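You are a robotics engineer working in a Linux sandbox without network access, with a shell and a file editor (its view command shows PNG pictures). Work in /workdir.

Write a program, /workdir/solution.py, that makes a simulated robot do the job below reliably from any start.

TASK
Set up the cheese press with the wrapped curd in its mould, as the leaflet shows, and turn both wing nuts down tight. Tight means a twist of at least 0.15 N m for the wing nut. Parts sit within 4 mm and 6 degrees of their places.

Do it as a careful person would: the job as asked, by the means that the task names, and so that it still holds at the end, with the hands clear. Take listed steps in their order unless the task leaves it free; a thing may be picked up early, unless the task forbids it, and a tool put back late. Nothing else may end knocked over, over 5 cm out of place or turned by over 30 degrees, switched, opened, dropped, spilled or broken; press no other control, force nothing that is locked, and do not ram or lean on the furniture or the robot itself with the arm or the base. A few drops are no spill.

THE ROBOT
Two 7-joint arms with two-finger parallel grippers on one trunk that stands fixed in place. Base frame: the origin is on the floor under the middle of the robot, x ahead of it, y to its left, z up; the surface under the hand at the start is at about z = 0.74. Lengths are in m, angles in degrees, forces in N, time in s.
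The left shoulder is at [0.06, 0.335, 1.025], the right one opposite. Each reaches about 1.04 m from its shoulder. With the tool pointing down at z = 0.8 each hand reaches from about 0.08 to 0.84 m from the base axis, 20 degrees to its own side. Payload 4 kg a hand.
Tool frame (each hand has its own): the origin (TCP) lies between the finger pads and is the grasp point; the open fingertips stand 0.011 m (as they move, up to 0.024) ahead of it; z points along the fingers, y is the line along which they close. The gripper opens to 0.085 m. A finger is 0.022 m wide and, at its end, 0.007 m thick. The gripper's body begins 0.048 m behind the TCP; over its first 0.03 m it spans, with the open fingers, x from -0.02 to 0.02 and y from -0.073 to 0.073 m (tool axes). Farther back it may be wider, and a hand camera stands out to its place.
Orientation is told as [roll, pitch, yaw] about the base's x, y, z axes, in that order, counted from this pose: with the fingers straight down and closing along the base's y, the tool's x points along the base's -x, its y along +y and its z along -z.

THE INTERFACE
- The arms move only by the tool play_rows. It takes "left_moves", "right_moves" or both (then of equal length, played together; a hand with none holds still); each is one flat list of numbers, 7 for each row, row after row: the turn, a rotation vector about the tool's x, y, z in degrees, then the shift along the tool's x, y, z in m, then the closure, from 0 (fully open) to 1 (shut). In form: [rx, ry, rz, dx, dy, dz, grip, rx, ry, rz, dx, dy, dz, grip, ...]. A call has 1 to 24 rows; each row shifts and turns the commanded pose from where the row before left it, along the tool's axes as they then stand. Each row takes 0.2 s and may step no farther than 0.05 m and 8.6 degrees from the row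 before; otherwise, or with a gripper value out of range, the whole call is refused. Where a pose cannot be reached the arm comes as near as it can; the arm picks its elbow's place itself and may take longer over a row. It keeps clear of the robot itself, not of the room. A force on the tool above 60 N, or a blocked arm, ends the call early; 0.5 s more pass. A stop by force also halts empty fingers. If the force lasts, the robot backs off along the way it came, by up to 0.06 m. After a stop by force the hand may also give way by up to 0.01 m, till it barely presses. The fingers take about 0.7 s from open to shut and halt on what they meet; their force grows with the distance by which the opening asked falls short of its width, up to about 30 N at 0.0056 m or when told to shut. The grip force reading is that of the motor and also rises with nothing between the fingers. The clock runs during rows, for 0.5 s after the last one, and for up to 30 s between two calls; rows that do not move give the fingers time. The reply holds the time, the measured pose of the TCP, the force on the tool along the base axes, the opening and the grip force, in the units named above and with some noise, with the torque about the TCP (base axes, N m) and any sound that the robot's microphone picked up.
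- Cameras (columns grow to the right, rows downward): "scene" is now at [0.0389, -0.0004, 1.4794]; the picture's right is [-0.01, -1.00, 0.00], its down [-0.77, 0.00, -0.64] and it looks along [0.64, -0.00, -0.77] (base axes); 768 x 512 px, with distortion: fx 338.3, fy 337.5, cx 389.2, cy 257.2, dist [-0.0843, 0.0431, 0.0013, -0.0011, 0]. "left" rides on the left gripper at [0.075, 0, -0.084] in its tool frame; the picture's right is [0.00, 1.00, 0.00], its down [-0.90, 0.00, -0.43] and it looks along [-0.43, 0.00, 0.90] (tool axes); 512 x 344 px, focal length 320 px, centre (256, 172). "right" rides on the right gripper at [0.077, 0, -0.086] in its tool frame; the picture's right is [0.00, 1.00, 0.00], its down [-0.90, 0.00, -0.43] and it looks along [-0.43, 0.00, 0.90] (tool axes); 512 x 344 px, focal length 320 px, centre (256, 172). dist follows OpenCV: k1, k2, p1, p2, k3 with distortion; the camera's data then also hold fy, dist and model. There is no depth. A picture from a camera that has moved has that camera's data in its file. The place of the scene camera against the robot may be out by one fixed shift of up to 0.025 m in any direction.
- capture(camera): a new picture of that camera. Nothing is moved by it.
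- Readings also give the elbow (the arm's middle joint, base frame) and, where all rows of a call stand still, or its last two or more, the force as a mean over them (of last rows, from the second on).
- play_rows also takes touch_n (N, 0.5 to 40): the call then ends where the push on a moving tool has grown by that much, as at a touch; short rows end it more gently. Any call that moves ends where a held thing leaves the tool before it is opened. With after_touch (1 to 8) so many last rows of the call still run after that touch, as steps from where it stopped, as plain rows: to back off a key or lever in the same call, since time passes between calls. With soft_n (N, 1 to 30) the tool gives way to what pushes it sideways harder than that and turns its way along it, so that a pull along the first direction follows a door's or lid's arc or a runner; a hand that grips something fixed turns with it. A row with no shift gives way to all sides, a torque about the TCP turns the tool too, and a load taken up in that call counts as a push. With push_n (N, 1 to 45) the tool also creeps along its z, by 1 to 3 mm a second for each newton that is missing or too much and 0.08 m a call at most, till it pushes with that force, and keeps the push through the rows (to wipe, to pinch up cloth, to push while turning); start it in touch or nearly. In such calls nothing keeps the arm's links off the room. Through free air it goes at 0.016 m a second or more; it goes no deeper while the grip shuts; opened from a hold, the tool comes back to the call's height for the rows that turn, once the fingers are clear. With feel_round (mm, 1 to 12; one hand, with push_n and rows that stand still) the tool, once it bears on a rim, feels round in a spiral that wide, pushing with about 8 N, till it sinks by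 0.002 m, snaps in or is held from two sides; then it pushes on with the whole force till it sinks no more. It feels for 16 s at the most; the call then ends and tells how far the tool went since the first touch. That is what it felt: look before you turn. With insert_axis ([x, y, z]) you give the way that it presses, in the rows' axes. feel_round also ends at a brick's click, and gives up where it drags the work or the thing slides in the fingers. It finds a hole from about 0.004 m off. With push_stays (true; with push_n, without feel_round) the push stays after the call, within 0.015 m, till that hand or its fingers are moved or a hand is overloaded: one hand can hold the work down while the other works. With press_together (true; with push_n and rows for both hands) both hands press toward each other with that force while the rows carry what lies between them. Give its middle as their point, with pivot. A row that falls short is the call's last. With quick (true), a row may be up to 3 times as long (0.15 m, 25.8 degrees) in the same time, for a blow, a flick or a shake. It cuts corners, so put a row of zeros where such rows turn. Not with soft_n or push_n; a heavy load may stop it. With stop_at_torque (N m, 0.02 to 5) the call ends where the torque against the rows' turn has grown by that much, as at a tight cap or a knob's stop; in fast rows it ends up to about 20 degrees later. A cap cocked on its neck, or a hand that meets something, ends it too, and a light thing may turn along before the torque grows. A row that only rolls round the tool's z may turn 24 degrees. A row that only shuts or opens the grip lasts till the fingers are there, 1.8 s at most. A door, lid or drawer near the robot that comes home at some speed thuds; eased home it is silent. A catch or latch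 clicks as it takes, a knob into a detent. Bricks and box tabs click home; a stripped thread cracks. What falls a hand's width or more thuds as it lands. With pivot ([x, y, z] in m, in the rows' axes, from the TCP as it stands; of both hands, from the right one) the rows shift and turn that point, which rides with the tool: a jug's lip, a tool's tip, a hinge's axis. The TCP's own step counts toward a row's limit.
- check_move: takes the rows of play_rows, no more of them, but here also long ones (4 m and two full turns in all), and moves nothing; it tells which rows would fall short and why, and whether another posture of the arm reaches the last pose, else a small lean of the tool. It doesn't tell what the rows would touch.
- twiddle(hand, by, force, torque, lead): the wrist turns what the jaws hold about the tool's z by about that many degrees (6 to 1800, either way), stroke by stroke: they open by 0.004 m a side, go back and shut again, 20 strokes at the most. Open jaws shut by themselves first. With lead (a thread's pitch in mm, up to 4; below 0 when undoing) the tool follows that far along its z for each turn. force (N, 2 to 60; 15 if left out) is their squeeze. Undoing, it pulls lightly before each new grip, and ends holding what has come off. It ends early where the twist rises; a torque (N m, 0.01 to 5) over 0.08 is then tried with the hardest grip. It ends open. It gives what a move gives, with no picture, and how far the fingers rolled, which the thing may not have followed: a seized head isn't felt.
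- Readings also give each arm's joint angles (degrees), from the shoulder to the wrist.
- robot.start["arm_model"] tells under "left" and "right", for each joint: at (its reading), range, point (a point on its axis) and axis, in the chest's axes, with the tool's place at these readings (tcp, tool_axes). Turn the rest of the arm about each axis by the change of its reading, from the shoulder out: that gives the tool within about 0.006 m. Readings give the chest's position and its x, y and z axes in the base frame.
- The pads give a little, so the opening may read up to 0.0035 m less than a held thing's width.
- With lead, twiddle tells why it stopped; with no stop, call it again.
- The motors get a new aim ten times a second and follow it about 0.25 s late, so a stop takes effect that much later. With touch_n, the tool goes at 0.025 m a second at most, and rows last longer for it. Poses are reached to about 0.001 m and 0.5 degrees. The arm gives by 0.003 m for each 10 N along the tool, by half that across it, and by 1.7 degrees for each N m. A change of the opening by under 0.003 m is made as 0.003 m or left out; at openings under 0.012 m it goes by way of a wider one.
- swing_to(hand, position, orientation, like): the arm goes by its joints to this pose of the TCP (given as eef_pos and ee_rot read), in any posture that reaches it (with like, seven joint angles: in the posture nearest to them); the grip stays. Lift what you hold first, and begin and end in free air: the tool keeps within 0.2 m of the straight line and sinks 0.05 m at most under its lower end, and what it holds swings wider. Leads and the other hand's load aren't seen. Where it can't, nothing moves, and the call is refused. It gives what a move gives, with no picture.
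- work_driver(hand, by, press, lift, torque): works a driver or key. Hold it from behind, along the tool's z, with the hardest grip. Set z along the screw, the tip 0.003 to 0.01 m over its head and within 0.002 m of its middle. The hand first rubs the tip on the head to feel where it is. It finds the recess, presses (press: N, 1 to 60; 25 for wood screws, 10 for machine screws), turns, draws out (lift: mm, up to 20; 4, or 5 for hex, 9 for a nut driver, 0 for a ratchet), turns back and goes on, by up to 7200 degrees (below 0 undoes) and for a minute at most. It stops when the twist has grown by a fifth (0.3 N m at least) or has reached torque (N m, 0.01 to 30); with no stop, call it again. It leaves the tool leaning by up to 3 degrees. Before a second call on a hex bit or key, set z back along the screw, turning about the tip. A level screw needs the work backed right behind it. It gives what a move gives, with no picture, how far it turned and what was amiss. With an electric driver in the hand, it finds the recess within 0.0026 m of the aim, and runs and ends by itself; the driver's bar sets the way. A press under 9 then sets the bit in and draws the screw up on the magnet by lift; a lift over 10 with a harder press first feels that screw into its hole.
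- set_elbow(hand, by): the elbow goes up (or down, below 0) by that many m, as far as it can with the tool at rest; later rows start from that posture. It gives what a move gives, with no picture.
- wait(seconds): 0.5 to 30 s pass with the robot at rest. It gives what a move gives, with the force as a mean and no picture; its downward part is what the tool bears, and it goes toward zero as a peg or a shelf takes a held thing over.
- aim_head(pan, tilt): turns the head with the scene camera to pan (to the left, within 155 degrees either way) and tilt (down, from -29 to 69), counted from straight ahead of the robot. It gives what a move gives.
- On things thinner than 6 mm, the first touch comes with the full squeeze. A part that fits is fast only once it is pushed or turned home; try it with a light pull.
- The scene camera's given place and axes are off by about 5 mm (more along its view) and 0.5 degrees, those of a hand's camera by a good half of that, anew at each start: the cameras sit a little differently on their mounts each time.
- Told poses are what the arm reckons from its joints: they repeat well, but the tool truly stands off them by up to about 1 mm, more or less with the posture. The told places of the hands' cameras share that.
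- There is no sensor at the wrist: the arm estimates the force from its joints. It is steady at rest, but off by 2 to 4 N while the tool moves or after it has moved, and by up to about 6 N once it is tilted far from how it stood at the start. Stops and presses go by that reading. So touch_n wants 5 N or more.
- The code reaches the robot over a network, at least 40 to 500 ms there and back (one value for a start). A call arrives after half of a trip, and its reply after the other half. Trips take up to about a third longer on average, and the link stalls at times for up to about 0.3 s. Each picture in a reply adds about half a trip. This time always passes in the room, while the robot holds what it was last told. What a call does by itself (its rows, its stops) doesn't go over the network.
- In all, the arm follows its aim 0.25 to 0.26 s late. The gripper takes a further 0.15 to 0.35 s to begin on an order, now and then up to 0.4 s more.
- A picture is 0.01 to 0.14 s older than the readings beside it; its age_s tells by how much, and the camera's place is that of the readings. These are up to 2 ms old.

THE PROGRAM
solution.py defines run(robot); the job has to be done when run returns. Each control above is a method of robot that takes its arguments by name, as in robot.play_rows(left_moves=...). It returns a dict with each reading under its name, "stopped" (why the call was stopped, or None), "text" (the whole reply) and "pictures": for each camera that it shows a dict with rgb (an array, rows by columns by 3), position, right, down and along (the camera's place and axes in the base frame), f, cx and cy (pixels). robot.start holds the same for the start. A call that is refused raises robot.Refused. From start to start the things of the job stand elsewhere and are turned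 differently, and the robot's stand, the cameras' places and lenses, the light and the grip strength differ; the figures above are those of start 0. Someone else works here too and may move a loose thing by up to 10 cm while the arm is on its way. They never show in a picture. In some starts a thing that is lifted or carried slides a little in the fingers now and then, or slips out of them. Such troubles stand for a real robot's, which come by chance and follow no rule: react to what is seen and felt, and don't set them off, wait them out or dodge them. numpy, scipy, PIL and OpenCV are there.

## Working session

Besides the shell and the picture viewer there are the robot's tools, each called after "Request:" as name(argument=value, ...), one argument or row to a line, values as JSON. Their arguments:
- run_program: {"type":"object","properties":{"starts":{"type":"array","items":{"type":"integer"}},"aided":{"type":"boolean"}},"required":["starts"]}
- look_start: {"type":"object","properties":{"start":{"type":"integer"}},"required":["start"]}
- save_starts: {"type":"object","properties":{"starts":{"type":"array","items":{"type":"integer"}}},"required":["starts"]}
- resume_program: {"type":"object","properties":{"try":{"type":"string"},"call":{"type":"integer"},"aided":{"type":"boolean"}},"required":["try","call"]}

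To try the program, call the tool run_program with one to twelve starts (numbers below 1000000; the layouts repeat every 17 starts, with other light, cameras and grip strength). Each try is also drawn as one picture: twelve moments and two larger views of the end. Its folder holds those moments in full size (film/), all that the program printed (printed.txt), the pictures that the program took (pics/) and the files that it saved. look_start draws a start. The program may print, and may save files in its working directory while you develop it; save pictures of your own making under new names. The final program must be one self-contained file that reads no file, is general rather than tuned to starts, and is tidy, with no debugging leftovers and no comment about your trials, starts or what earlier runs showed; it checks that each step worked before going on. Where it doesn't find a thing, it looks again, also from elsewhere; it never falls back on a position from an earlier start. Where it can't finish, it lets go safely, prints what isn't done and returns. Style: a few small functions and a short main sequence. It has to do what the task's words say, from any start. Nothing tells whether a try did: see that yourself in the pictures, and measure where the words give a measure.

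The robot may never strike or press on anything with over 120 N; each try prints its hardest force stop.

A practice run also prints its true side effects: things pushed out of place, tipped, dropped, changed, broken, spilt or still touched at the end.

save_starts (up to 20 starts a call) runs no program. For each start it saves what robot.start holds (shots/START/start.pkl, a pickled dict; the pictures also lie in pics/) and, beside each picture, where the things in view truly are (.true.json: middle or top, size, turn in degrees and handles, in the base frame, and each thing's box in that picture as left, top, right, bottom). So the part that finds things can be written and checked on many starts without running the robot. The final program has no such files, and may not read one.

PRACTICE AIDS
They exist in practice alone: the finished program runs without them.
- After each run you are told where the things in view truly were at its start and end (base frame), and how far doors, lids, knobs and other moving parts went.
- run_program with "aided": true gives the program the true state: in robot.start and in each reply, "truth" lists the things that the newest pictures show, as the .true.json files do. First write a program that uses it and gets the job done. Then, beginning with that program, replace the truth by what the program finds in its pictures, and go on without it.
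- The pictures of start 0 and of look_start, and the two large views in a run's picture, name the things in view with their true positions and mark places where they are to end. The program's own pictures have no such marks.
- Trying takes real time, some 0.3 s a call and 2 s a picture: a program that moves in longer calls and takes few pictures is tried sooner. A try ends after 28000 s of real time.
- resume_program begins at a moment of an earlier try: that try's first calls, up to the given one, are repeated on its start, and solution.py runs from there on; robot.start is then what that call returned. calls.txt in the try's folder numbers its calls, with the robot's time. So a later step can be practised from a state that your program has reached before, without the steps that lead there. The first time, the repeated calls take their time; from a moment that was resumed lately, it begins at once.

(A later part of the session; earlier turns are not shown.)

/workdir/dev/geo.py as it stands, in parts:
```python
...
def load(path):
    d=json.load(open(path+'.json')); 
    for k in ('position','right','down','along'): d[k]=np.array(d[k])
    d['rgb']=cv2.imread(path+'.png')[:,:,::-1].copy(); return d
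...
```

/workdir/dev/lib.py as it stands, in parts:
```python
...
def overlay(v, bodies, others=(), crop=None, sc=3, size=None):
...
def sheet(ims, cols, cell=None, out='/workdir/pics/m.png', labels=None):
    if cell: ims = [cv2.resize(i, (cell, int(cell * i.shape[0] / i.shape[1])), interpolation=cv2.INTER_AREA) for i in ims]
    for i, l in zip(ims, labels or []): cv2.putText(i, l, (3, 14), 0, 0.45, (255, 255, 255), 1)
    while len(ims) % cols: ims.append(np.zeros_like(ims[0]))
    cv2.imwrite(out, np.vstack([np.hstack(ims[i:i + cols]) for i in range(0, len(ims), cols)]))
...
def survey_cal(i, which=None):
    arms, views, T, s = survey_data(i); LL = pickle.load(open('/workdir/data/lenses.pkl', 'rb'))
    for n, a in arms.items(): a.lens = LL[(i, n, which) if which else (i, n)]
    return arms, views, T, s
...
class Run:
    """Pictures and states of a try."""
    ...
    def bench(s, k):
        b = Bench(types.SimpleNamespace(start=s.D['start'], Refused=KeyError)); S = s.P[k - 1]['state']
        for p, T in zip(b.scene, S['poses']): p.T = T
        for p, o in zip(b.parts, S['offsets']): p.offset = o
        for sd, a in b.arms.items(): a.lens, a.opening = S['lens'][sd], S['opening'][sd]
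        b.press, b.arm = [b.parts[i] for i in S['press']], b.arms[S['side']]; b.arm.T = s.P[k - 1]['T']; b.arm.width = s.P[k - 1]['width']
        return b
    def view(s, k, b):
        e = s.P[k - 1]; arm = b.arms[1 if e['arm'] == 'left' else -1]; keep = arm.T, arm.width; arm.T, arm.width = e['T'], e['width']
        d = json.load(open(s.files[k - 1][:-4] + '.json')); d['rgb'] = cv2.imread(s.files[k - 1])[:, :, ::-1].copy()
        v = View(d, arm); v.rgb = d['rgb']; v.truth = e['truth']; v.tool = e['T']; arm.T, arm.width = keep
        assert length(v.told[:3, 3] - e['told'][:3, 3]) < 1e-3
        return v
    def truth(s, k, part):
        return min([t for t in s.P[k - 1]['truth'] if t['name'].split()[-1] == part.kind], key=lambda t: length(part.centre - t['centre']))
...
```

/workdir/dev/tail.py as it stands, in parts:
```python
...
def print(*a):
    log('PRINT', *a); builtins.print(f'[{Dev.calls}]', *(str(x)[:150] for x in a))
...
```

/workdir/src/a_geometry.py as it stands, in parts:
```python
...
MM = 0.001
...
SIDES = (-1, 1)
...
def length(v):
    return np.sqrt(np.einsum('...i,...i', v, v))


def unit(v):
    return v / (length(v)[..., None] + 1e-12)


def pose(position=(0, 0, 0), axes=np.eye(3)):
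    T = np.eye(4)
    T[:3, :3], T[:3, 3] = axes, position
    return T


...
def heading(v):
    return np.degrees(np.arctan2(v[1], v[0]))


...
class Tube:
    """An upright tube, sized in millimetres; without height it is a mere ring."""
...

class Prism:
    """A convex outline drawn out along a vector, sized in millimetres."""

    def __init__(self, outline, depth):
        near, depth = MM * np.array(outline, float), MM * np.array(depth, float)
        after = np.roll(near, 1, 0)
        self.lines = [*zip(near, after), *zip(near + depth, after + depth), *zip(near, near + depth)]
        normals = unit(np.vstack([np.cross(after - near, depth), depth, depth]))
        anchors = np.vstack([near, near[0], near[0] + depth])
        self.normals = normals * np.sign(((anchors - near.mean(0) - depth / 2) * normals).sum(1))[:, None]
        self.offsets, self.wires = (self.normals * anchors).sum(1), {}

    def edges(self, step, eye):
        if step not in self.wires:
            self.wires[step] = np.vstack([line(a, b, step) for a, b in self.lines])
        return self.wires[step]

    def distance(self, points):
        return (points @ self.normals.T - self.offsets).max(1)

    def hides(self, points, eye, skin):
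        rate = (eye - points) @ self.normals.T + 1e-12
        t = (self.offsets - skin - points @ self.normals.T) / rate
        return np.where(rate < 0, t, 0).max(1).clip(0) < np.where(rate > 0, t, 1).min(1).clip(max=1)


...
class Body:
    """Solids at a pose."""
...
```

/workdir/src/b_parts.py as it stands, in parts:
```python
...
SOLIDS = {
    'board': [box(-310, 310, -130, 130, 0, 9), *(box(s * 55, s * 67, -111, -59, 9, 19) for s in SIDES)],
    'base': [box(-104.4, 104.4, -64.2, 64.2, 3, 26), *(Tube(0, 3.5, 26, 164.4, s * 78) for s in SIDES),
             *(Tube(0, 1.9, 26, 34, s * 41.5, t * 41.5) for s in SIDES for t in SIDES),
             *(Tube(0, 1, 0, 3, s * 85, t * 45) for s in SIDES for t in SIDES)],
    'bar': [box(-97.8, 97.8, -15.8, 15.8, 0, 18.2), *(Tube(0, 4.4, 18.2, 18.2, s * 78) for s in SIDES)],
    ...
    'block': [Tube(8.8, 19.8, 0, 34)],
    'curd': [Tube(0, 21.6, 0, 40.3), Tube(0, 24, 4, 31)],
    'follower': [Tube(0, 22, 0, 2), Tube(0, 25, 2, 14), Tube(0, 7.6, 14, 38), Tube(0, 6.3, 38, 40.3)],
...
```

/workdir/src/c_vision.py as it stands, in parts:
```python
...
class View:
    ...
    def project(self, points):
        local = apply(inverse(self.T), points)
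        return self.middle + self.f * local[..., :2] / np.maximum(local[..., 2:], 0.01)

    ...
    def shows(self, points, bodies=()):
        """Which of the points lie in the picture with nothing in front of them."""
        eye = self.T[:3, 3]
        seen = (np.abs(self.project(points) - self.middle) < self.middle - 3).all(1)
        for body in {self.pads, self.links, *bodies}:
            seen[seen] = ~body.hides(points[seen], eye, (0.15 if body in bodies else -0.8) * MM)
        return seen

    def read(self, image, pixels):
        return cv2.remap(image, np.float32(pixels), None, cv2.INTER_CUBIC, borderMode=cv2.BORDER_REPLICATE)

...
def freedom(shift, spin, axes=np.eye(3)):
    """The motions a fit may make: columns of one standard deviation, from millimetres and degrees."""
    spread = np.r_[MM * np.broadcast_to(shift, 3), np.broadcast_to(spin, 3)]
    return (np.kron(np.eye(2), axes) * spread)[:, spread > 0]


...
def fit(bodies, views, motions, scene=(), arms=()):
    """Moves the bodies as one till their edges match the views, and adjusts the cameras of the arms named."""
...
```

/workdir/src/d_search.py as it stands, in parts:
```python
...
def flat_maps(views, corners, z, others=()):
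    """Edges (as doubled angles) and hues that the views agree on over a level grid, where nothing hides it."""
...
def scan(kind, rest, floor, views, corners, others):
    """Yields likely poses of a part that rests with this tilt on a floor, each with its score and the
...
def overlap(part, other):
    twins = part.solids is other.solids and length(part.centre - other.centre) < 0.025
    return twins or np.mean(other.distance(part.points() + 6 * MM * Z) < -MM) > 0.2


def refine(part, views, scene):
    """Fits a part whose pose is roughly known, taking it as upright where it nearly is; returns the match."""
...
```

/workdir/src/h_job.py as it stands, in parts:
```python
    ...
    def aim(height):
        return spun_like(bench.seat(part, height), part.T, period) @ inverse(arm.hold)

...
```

View /workdir/pics/m.png

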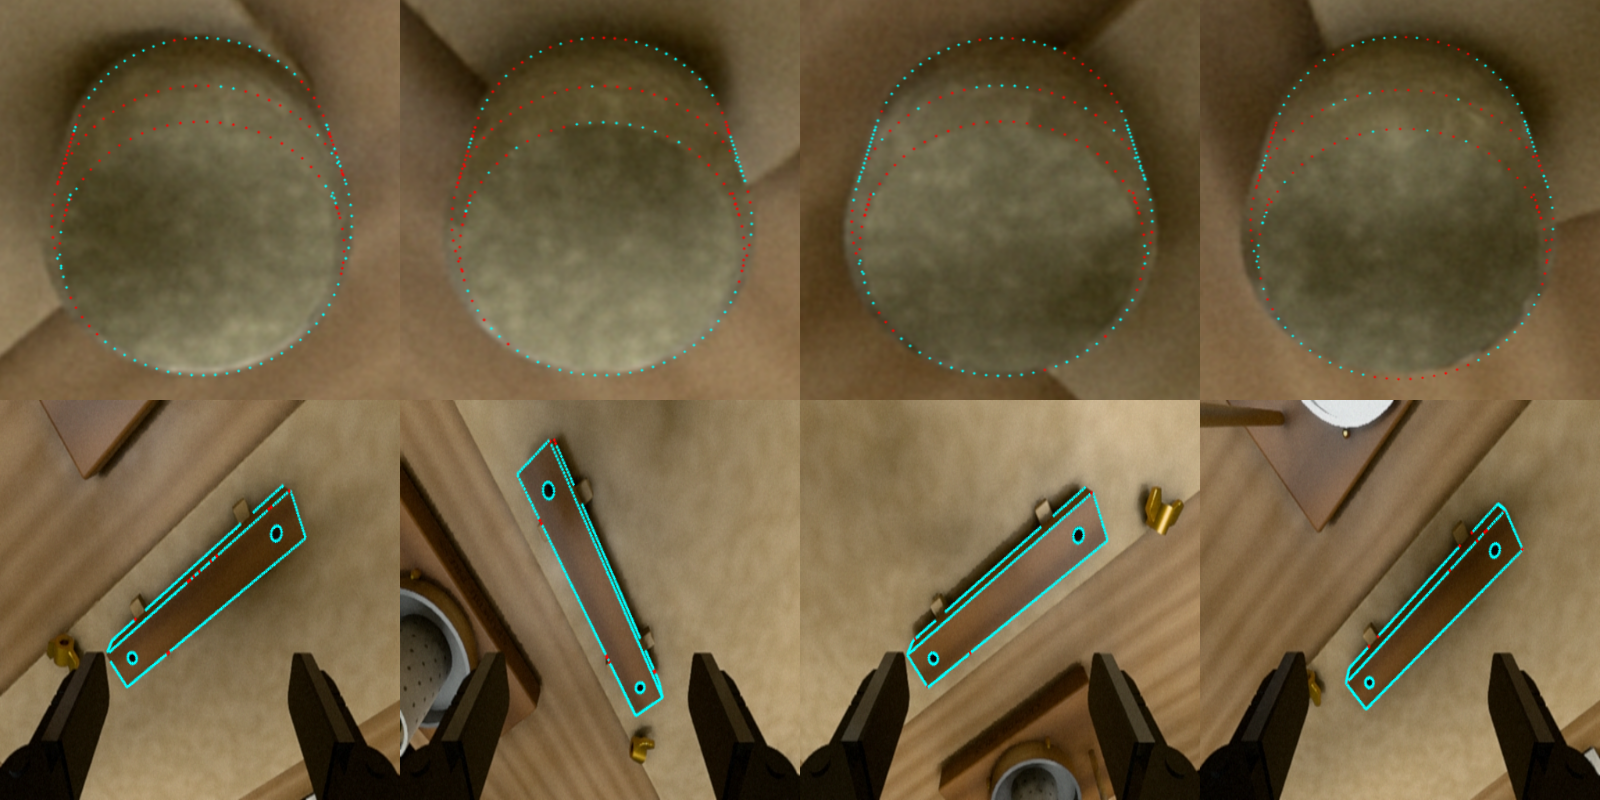

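```bash
cd /workdir; grep -l twiddle runs/0*/calls.txt; for r in $(grep -l twiddle runs/0*/calls.txt); do d=$(dirname $r); echo == $d; grep twiddle $r | cut -c1-200 | head -5; grep -n -i -B1 -A3 "rolled" $d/printed.txt | cut -c1-420 | head -24; done; grep -n "jaw 0.0455" runs/022_start0/log.txt; sed -n '/lower ends 5.2 above/,$p' runs/022_start0/log.txt | grep -v "  press \|search.* board\|n0 v6\|n1 v12\|  fit" | cut -c1-170 | sed 's/play_rows stopped in row/STOP/; s/the force on the tool changed by as much.*/touch/' | head -40
```

```text
runs/010_start0/calls.txt
runs/017_start0/calls.txt
== runs/010_start0
284 412.2 s twiddle
21-twiddle right p [ 0.3493 -0.0763  0.9121] err [-2.1 -0.7 -4. ] rot [-0.2 -0.7 60.2] F [-0.3 -1.   0.6] T [ 0.3  -0.39  0.15] w 0.0281 gf 0.1 q [  83.6   27.4   59.7  111.8  -28.9   56.4 -130.2] stop None t 412.2
22:       ['left_mean force: [-0.11, 0.5, 0.9]', 'right_mean force: [-0.33, -1.2, 0.57]', 'fingers rolled: 720.0', 'strokes: 5']
23-   TRUE nut [0.35, -0.076, 0.9] 37.0 0 [0.888, 0.911]
24-   TRUE cheese press base [0.348, 0.002, 0.822] -88.0 0 [0.74, 0.904]
== runs/017_start0
787 1046.9 s twiddle
37-twiddle yaw -83.9 lag 24 F [ 0.1 -0.7  1.1] Tz -0.05 w 0.0281 [0.378, 0.085, 0.893] 0.882 {'base': ([0.362, 0.008, 0.822], -101.0, 0), 'bar': ([0.362, 0.008, 0.873], -101.0, 0)}
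38:       ['fingers rolled: 22.0', 'strokes: 2', 'stopped: the twist at the wrist rose to the torque asked for']
39-clock: 1046.9
40-left_eef_pos: [0.3995, 0.3484, 1.0003]
41-left_ee_rot: [0.3, 0.0, 92.1]
--
60-head pan, tilt: [-0.3, 50.4]
61:fingers rolled: 22.0
62-strokes: 2
63-stopped: the twist at the wrist rose to the torque asked for
104:[430 630s p78] jaw 0.0455 width 0.0462 gf 0.3
[1278 1887s p227] lower ends 5.2 above; z 0.9174 F [ 0.2 -4.4  1.9] q [ 36.  21.  -5. 107.  -5.  52. -95.]
[1281 1889s p227] PRINT Trying again: the nut does not go into its place
[1290 1905s p227]     STOP 8 (right hand): touch
[1291 1906s p227]     STOP 3 (right hand): touch
[1291 1906s p227] lower ends 12.5 above; z 0.7788 F [ 0.1 -0.3 -0.8] q [ -0.  59. -39.  75.  39.  59. 106.]
[1292 1907s p227] jaw 0.0300 width 0.0300 gf 0.1
[1356 1976s p239] search 0.57 3s nut [ 0.4828 -0.169   0.7571] tilt 89.6 yaw 42.8 ERR [-0.5 -0.4 -0.8] foot 5.6 true tilt 90 yaw 42.0
[1356 1976s p239] search 0.61 20s nut [ 0.6077 -0.1421  0.7484] tilt 0.0 yaw -31.1 ERR [-1.3 -1.1 -0.2] foot -0.6 true tilt 0 yaw -31.0
[1415 2089s p250] search 0.60 8s nut [ 0.4822 -0.1691  0.7572] tilt 89.6 yaw 43.1 ERR [-1.  -0.4 -0.7] foot 5.7 true tilt 90 yaw 42.0
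[1415 2089s p250] plan nut 0s right
[1415 2089s p250] plan nut 13s right grip 1 | [ 0.4996 -0.1877  0.7746] lean 15 q [-14.  54. -40.  94.  24.  50. -79.] | [ 0.528  -0.0358  0.7804] lean 60 q [-12.  77. -4
[1416 2112s p250] jaw 0.0520 width 0.0525 gf 0.1
[1424 2125s p251] lower ends 0.1 above; z 0.7747 F [ 0.4 -1.6 -0.4] q [  2.  47. -12.  94.  -5.  47. -54.]
[1425 2127s p251]     STOP 1 (right hand): the held thing left the tool; the commanded pose is now the measured one
[1425 2127s p251] jaw 0.0300 width 0.0303 gf 0.4
[1426 2128s p251] jaw 0.0520 width 0.0525 gf 0.0
[1426 2128s p251] PRINT Trying again: the fingers missed the nut
[1492 2201s p263] search 0.59 29s nut [ 0.6079 -0.1421  0.7484] tilt 0.0 yaw 148.9 ERR [-1.1 -1.1 -0.3] foot -0.6 true tilt 0 yaw -31.0
[1492 2201s p263] search 0.45 28s nut [ 0.4844 -0.1693  0.754 ] tilt 95.0 yaw 27.2 ERR [ 1.4  0.6 -4. ] foot 3.2 true tilt 90 yaw 25.0
[1549 2311s p274] search 0.52 7s nut [ 0.6073 -0.1421  0.749 ] tilt 0.0 yaw -30.1 ERR [-1.7 -1.1  0.4] foot 0.0 true tilt 0 yaw -31.0
[1549 2311s p274] plan nut 2s right grip 0 | [ 0.6073 -0.1421  0.7774] lean 0 q [ -1.  59. -40.  75.  40.  59. 104.] | [ 0.3433 -0.0649  0.917 ] lean 0 q [ 14.  25. -40. 
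[1550 2322s p274] jaw 0.0300 width 0.0303 gf 0.0
[1554 2328s p275] lower ends -0.7 above; z 0.7767 F [ 1.  -0.8  1. ] q [ -6.  65. -54.  75.  53.  66.  97.]
[1555 2330s p275] jaw 0.0000 width 0.0181 gf 29.8
[1558 2333s p276]   hold [ 0.1  0.4 28.1] [   0.2 -178.6    2.2] w 0.0181
[1565 2344s p277]   hold [-0.5 -0.3 26. ] [  3.7 179.8  -0.3] w 0.0181
[1570 2349s p278]   hold [-0.  -0.1 25. ] [  4.1 179.6  -0.4] w 0.0181
[1574 2355s p278]     STOP 8 (right hand): touch
[1575 2356s p278]     STOP 3 (right hand): touch
[1575 2356s p278] lower ends 6.0 above; z 0.9175 F [ 1.7 -1.   0.7] q [ 17.  24. -35. 108.  17.  53. -41.]
[1580 2360s p279]   hold [ 0.6  0.4 25.3] [  4.3 178.7  -3. ] w 0.0181
[1585 2365s p280]   hold [ 0.4  0.3 26. ] [  4.2 178.7  -3.3] w 0.0181
[1589 2370s p280]     STOP 3 (right hand): touch
[1589 2370s p280] lower ends 20.3 above; z 0.9328 F [ 0.3 -1.2  1.8] q [ 13.  21. -36. 108.  14.  54. -37.]
[1592 2372s p281]   hold [ 0.3  0.2 25.7] [  3.6 179.4  -2. ] w 0.0181
[1596 2376s p282]   hold [ 0.2 -0.2 25.8] [  3.5 179.7  -1.3] w 0.0181
[1600 2381s p282]     STOP 3 (right hand): touch
[1601 2382s p282]     STOP 2 (right hand): touch
[1601 2382s p282] lower ends 20.3 above; z 0.9326 F [1.  0.3 1.3] q [ 15.  21. -36. 108.  15.  55. -38.]
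[1604 2384s p283]   hold [ 0.5  0.3 25.2] [  4.7 179.5  -1.5] w 0.0181
```

```bash
cd /workdir; export OMP_NUM_THREADS=1 OPENBLAS_NUM_THREADS=1
python - <<'EOF'
f='src/a_geometry.py'; s=open(f).read()
s=s.replace('''class Prism:
''','''class Pillow(Tube):
    """An upright cylinder with its rims rounded off, so that only its outline shows."""

    def __init__(self, radius, height, rounding):
        super().__init__(0, radius - rounding, rounding, height - rounding)
        self.rounding = rounding * MM

    def edges(self, step, eye):
        points, directions = np.hsplit(super().edges(step, eye), 2)
        out = self.rounding * unit(np.cross(directions, eye - points))
        found = np.vstack([np.c_[points + side * out, directions] for side in SIDES])
        return found[self.distance(found[:, :3]) > -0.01 * MM]

    def distance(self, points):
        return super().distance(points) - self.rounding

    def hides(self, points, eye, skin):
        return super().hides(points, eye, skin - 0.6 * self.rounding)


class Prism:
''')
open(f,'w').write(s)
EOF
cat > dev/t25.py <<'EOF'
exec(open('/workdir/dev/lib.py').read())
R=Run('022_start0'); groups=[]
for ks,st in (((52,53,54),78),((75,76,77,78),78)):
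    b=R.bench(st); groups.append(dict(T=b.parts[3].T, views=[R.view(k,b) for k in ks], t=R.truth(st,b.parts[3])))
for i in (0,3,5,9):
    arms, views, T, s = survey_cal(i); t=[t for t in T if t['kind']=='curd'][0]
    vs=sorted([v for v in views if v.shows(np.array([t['centre']]))[0]], key=lambda v: length(v.T[:3,3]-t['centre']))[:4]
    if t['tilt']==0: groups.append(dict(T=pose([*t['centre'][:2],t['foot_top_z'][0]]), views=vs, t=t))
for rho in (3,4.5,6,8):
  for r,h in ((23.5,40),(24.2,40),(24.2,41),(25,40.5)):
    out=[]
    for G in groups:
        body=Body([Pillow(r,h,rho)],2,G['T']); q=fit([body],G['views'],freedom(1.5,0)); out.append(f"{q:.2f} z{1000*(body.T[2,3]-G['t']['foot_top_z'][0]):.1f}")
    print(rho,r,h,' | '.join(out))
EOF
python dev/t25.py
```

```text
3 23.5 40 0.47 z-0.1 | 0.47 z-0.3 | 0.49 z-0.5 | 0.58 z-1.0 | 0.32 z-1.5 | 0.64 z0.2
3 24.2 40 0.53 z-1.6 | 0.58 z-1.3 | 0.44 z-0.2 | 0.49 z-0.8 | 0.30 z-0.9 | 0.58 z-0.1
3 24.2 41 0.53 z-2.5 | 0.57 z-2.2 | 0.43 z-0.7 | 0.49 z-1.2 | 0.30 z-1.0 | 0.57 z-0.6
3 25 40.5 0.39 z-3.5 | 0.42 z-3.2 | 0.32 z-1.8 | 0.42 z-1.1 | 0.26 z-0.4 | 0.49 z-0.7
4.5 23.5 40 0.43 z0.8 | 0.43 z0.8 | 0.49 z0.0 | 0.59 z-0.3 | 0.31 z-1.8 | 0.67 z0.0
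4.5 24.2 40 0.54 z-0.7 | 0.60 z-0.4 | 0.48 z0.1 | 0.52 z-0.6 | 0.30 z-0.9 | 0.62 z-0.2
4.5 24.2 41 0.55 z-1.5 | 0.59 z-1.3 | 0.46 z-0.2 | 0.51 z-1.0 | 0.30 z-1.0 | 0.62 z-0.4
4.5 25 40.5 0.41 z-2.3 | 0.46 z-3.2 | 0.36 z-0.8 | 0.43 z-0.3 | 0.26 z-0.6 | 0.50 z-0.5
6 23.5 40 0.40 z1.9 | 0.42 z0.7 | 0.46 z0.3 | 0.59 z0.1 | 0.30 z-1.4 | 0.65 z0.2
6 24.2 40 0.51 z0.1 | 0.58 z0.5 | 0.49 z0.4 | 0.55 z-0.3 | 0.31 z-1.3 | 0.61 z-0.2
6 24.2 41 0.53 z-0.8 | 0.59 z-0.4 | 0.48 z0.1 | 0.54 z-0.6 | 0.31 z-1.4 | 0.61 z-0.6
6 25 40.5 0.48 z-1.2 | 0.48 z-2.1 | 0.39 z0.0 | 0.46 z0.1 | 0.28 z-0.5 | 0.52 z-0.1
8 23.5 40 0.40 z0.7 | 0.43 z1.8 | 0.40 z0.8 | 0.56 z0.8 | 0.29 z-0.4 | 0.62 z0.9
8 24.2 40 0.47 z1.3 | 0.50 z1.8 | 0.47 z0.6 | 0.55 z0.2 | 0.31 z-1.2 | 0.58 z0.3
8 24.2 41 0.48 z0.5 | 0.51 z0.9 | 0.48 z0.3 | 0.56 z-0.2 | 0.31 z-1.2 | 0.60 z-0.1
8 25 40.5 0.48 z-0.0 | 0.51 z0.3 | 0.43 z0.4 | 0.47 z0.5 | 0.30 z-0.6 | 0.53 z0.7
```

```bash
cd /workdir; export OMP_NUM_THREADS=1 OPENBLAS_NUM_THREADS=1
python - <<'EOF'
def sub(f, *pairs):
    s=open(f).read()
    for a,b in pairs:
        assert s.count(a)==1, (f,a,s.count(a))
        s=s.replace(a,b)
    open(f,'w').write(s)
sub('src/b_parts.py', ("[Tube(0, 21.6, 0, 40.3), Tube(0, 24, 4, 31)]","[Pillow(24, 40, 5)]"))
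EOF
cat > dev/t26.py <<'EOF'
exec(open('/workdir/dev/lib.py').read())
ims=[]
for i in (5,8):
    arms, views, T, s = survey_cal(i); t=[t for t in T if t['kind']==('curd' if i==5 else 'nut') and (i==5 or t['tilt']>100)][0]; print(t)
    vs=sorted([v for v in views if v.shows(np.array([t['centre']]))[0]], key=lambda v: length(v.T[:3,3]-t['centre']))[:4]
    body=Body(SOLIDS['curd'],2,pose([*t['centre'][:2],t['foot_top_z'][0]])) if i==5 else Body(SOLIDS['nut'],1,pickle.load(open('data/poses_8.pkl','rb'))[-1])
    print(fit([body],vs,freedom(1.5,0 if i==5 else 8)), body.T)
    ims+=[cv2.resize(overlay(v,[body],crop=body,sc=6,size=40),(400,400)) for v in vs]
sheet(ims,4)
EOF
python dev/t26.py
```

```text
{'name': 'wrapped curd', 'centre': [0.596, -0.272, 0.769], 'size': [0.049, 0.049, 0.04], 'yaw': -106.0, 'tilt': 0, 'foot_top_z': [0.749, 0.789], 'kind': 'curd'}
0.31089386343955994 [[ 1.      0.      0.      0.5964]
 [ 0.      1.      0.     -0.2716]
 [ 0.      0.      1.      0.7476]
 [ 0.      0.      0.      1.    ]]
{'name': 'wing nut', 'centre': [0.463, -0.086, 0.75], 'size': [0.04, 0.018, 0.023], 'yaw': -58.0, 'tilt': 133, 'foot_top_z': [0.735, 0.764], 'kind': 'nut'}
0.5488752722740173 [[ 0.5369 -0.5642 -0.6272  0.4697]
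 [-0.8436 -0.3657 -0.3932 -0.0818]
 [-0.0075  0.7402 -0.6723  0.7557]
 [ 0.      0.      0.      1.    ]]
```

View /workdir/pics/m.png

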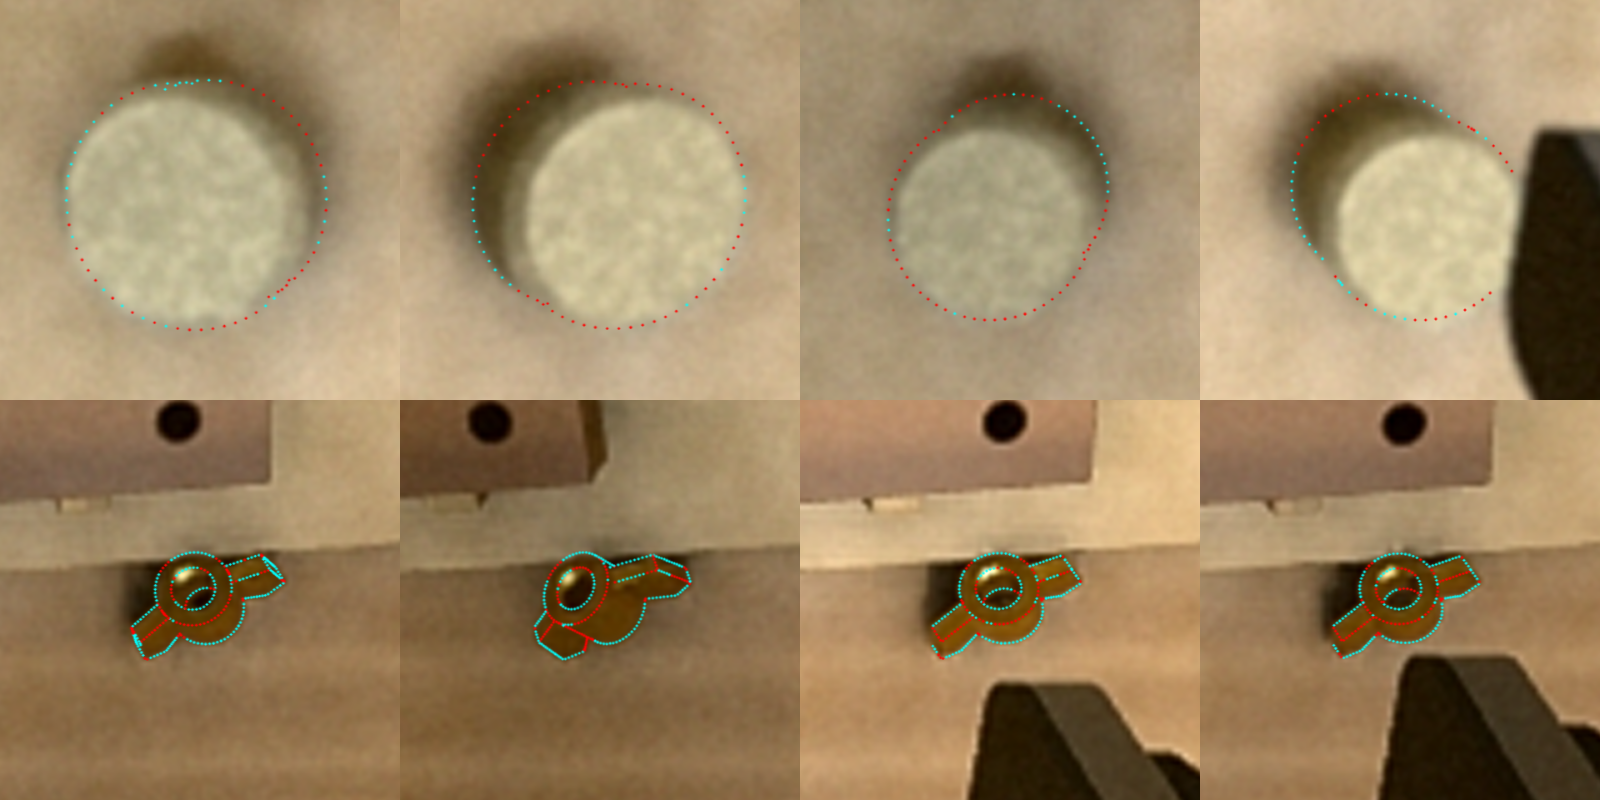

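```bash
cd /workdir; export OMP_NUM_THREADS=1 OPENBLAS_NUM_THREADS=1
cat > dev/sub.py <<'EOF'
def sub(f, *pairs):
    f='/workdir/src/'+f if '/' not in f else f
    s=open(f).read()
    for a,b in pairs:
        assert s.count(a)==1, (f,a,s.count(a))
        s=s.replace(a,b)
    open(f,'w').write(s)
def cut(f, a, b, new=''):
    f='/workdir/src/'+f if '/' not in f else f
    s=open(f).read(); i=s.index(a); j=s.index(b,i+1) if b else len(s)
    open(f,'w').write(s[:i]+new+s[j:])
EOF
python - <<'EOF'
exec(open('dev/sub.py').read())
sub('b_parts.py', ("[Pillow(24, 40, 5)]","[Tube(0, 21.6, 0, 40.3), Tube(0, 24, 4, 31)]"))
cut('a_geometry.py','class Pillow','class Prism')
EOF
cat > dev/t27.py <<'EOF'
exec(open('/workdir/dev/lib.py').read())
R=Run('022_start0'); b=R.bench(118); p=b.parts[6]; views=[R.view(k,b) for k in (116,117,118)]; aim=p.centre; print(aim)
others=[o for o in b.scene if o is not p]; reach=p.radius+.02; corners=[aim[:2]-reach,aim[:2]+reach]
L=[(*f,z) for z in (0,9,19,28,124) for f in scan('bar',0,.74+z*MM,views,corners,others)]
for s,sh,T,z in sorted(L,key=lambda f:-f[0])[:8]:
    p.T=T; o=[getattr(o,'kind','fence') for o in others if overlap(p,o)]
    print(round(s,3),round(sh,2),z,T[:3,3],round(heading(T[:,0]),1),o,round(refine(p,views,b.scene),2),p.T[:3,3])
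e,h=flat_maps(views,corners,.777,others); print(h[h.shape[0]//2,h.shape[1]//2])
print([np.round(np.median(v.read(v.hue,v.project(aim+np.outer(np.linspace(-.05,.05,20),Y))[None])[0],0),2) for v in views])
EOF
python dev/t27.py
```

```text
[ 0.5174 -0.0254  0.7679]
0.277 0.7 9 [ 0.482  -0.0293  0.749 ] 92.8 [] 0.31 [ 0.4821 -0.0296  0.7511]
0.269 0.86 19 [ 0.449  -0.0023  0.759 ] 92.8 [] 0.19 [ 0.4483 -0.001   0.7678]
0.261 0.88 19 [ 0.4505 -0.0188  0.759 ] 92.8 [] 0.18 [ 0.4493 -0.0174  0.7675]
0.259 0.81 28 [ 0.4775 -0.0353  0.768 ] 92.8 [] 0.4 [ 0.4847 -0.0352  0.7713]
0.256 0.73 124 [ 0.5345 -0.0068  0.864 ] 92.8 [] 0.22 [ 0.5322 -0.0072  0.8609]
0.255 0.28 19 [ 0.5165 -0.0263  0.759 ] 92.8 [] 0.87 [ 0.5166 -0.0261  0.7584]
0.253 0.73 124 [ 0.536  -0.0308  0.864 ] 92.8 [] 0.22 [ 0.5334 -0.0292  0.8607]
0.239 0.82 28 [ 0.476  -0.0128  0.768 ] 92.8 [] 0.37 [ 0.4833 -0.0114  0.7714]
[0.1682 0.1821]
[array([0.26, 0.55], dtype=float32), array([ 0.11, -0.01], dtype=float32), array([0.13, 0.05], dtype=float32)]
```

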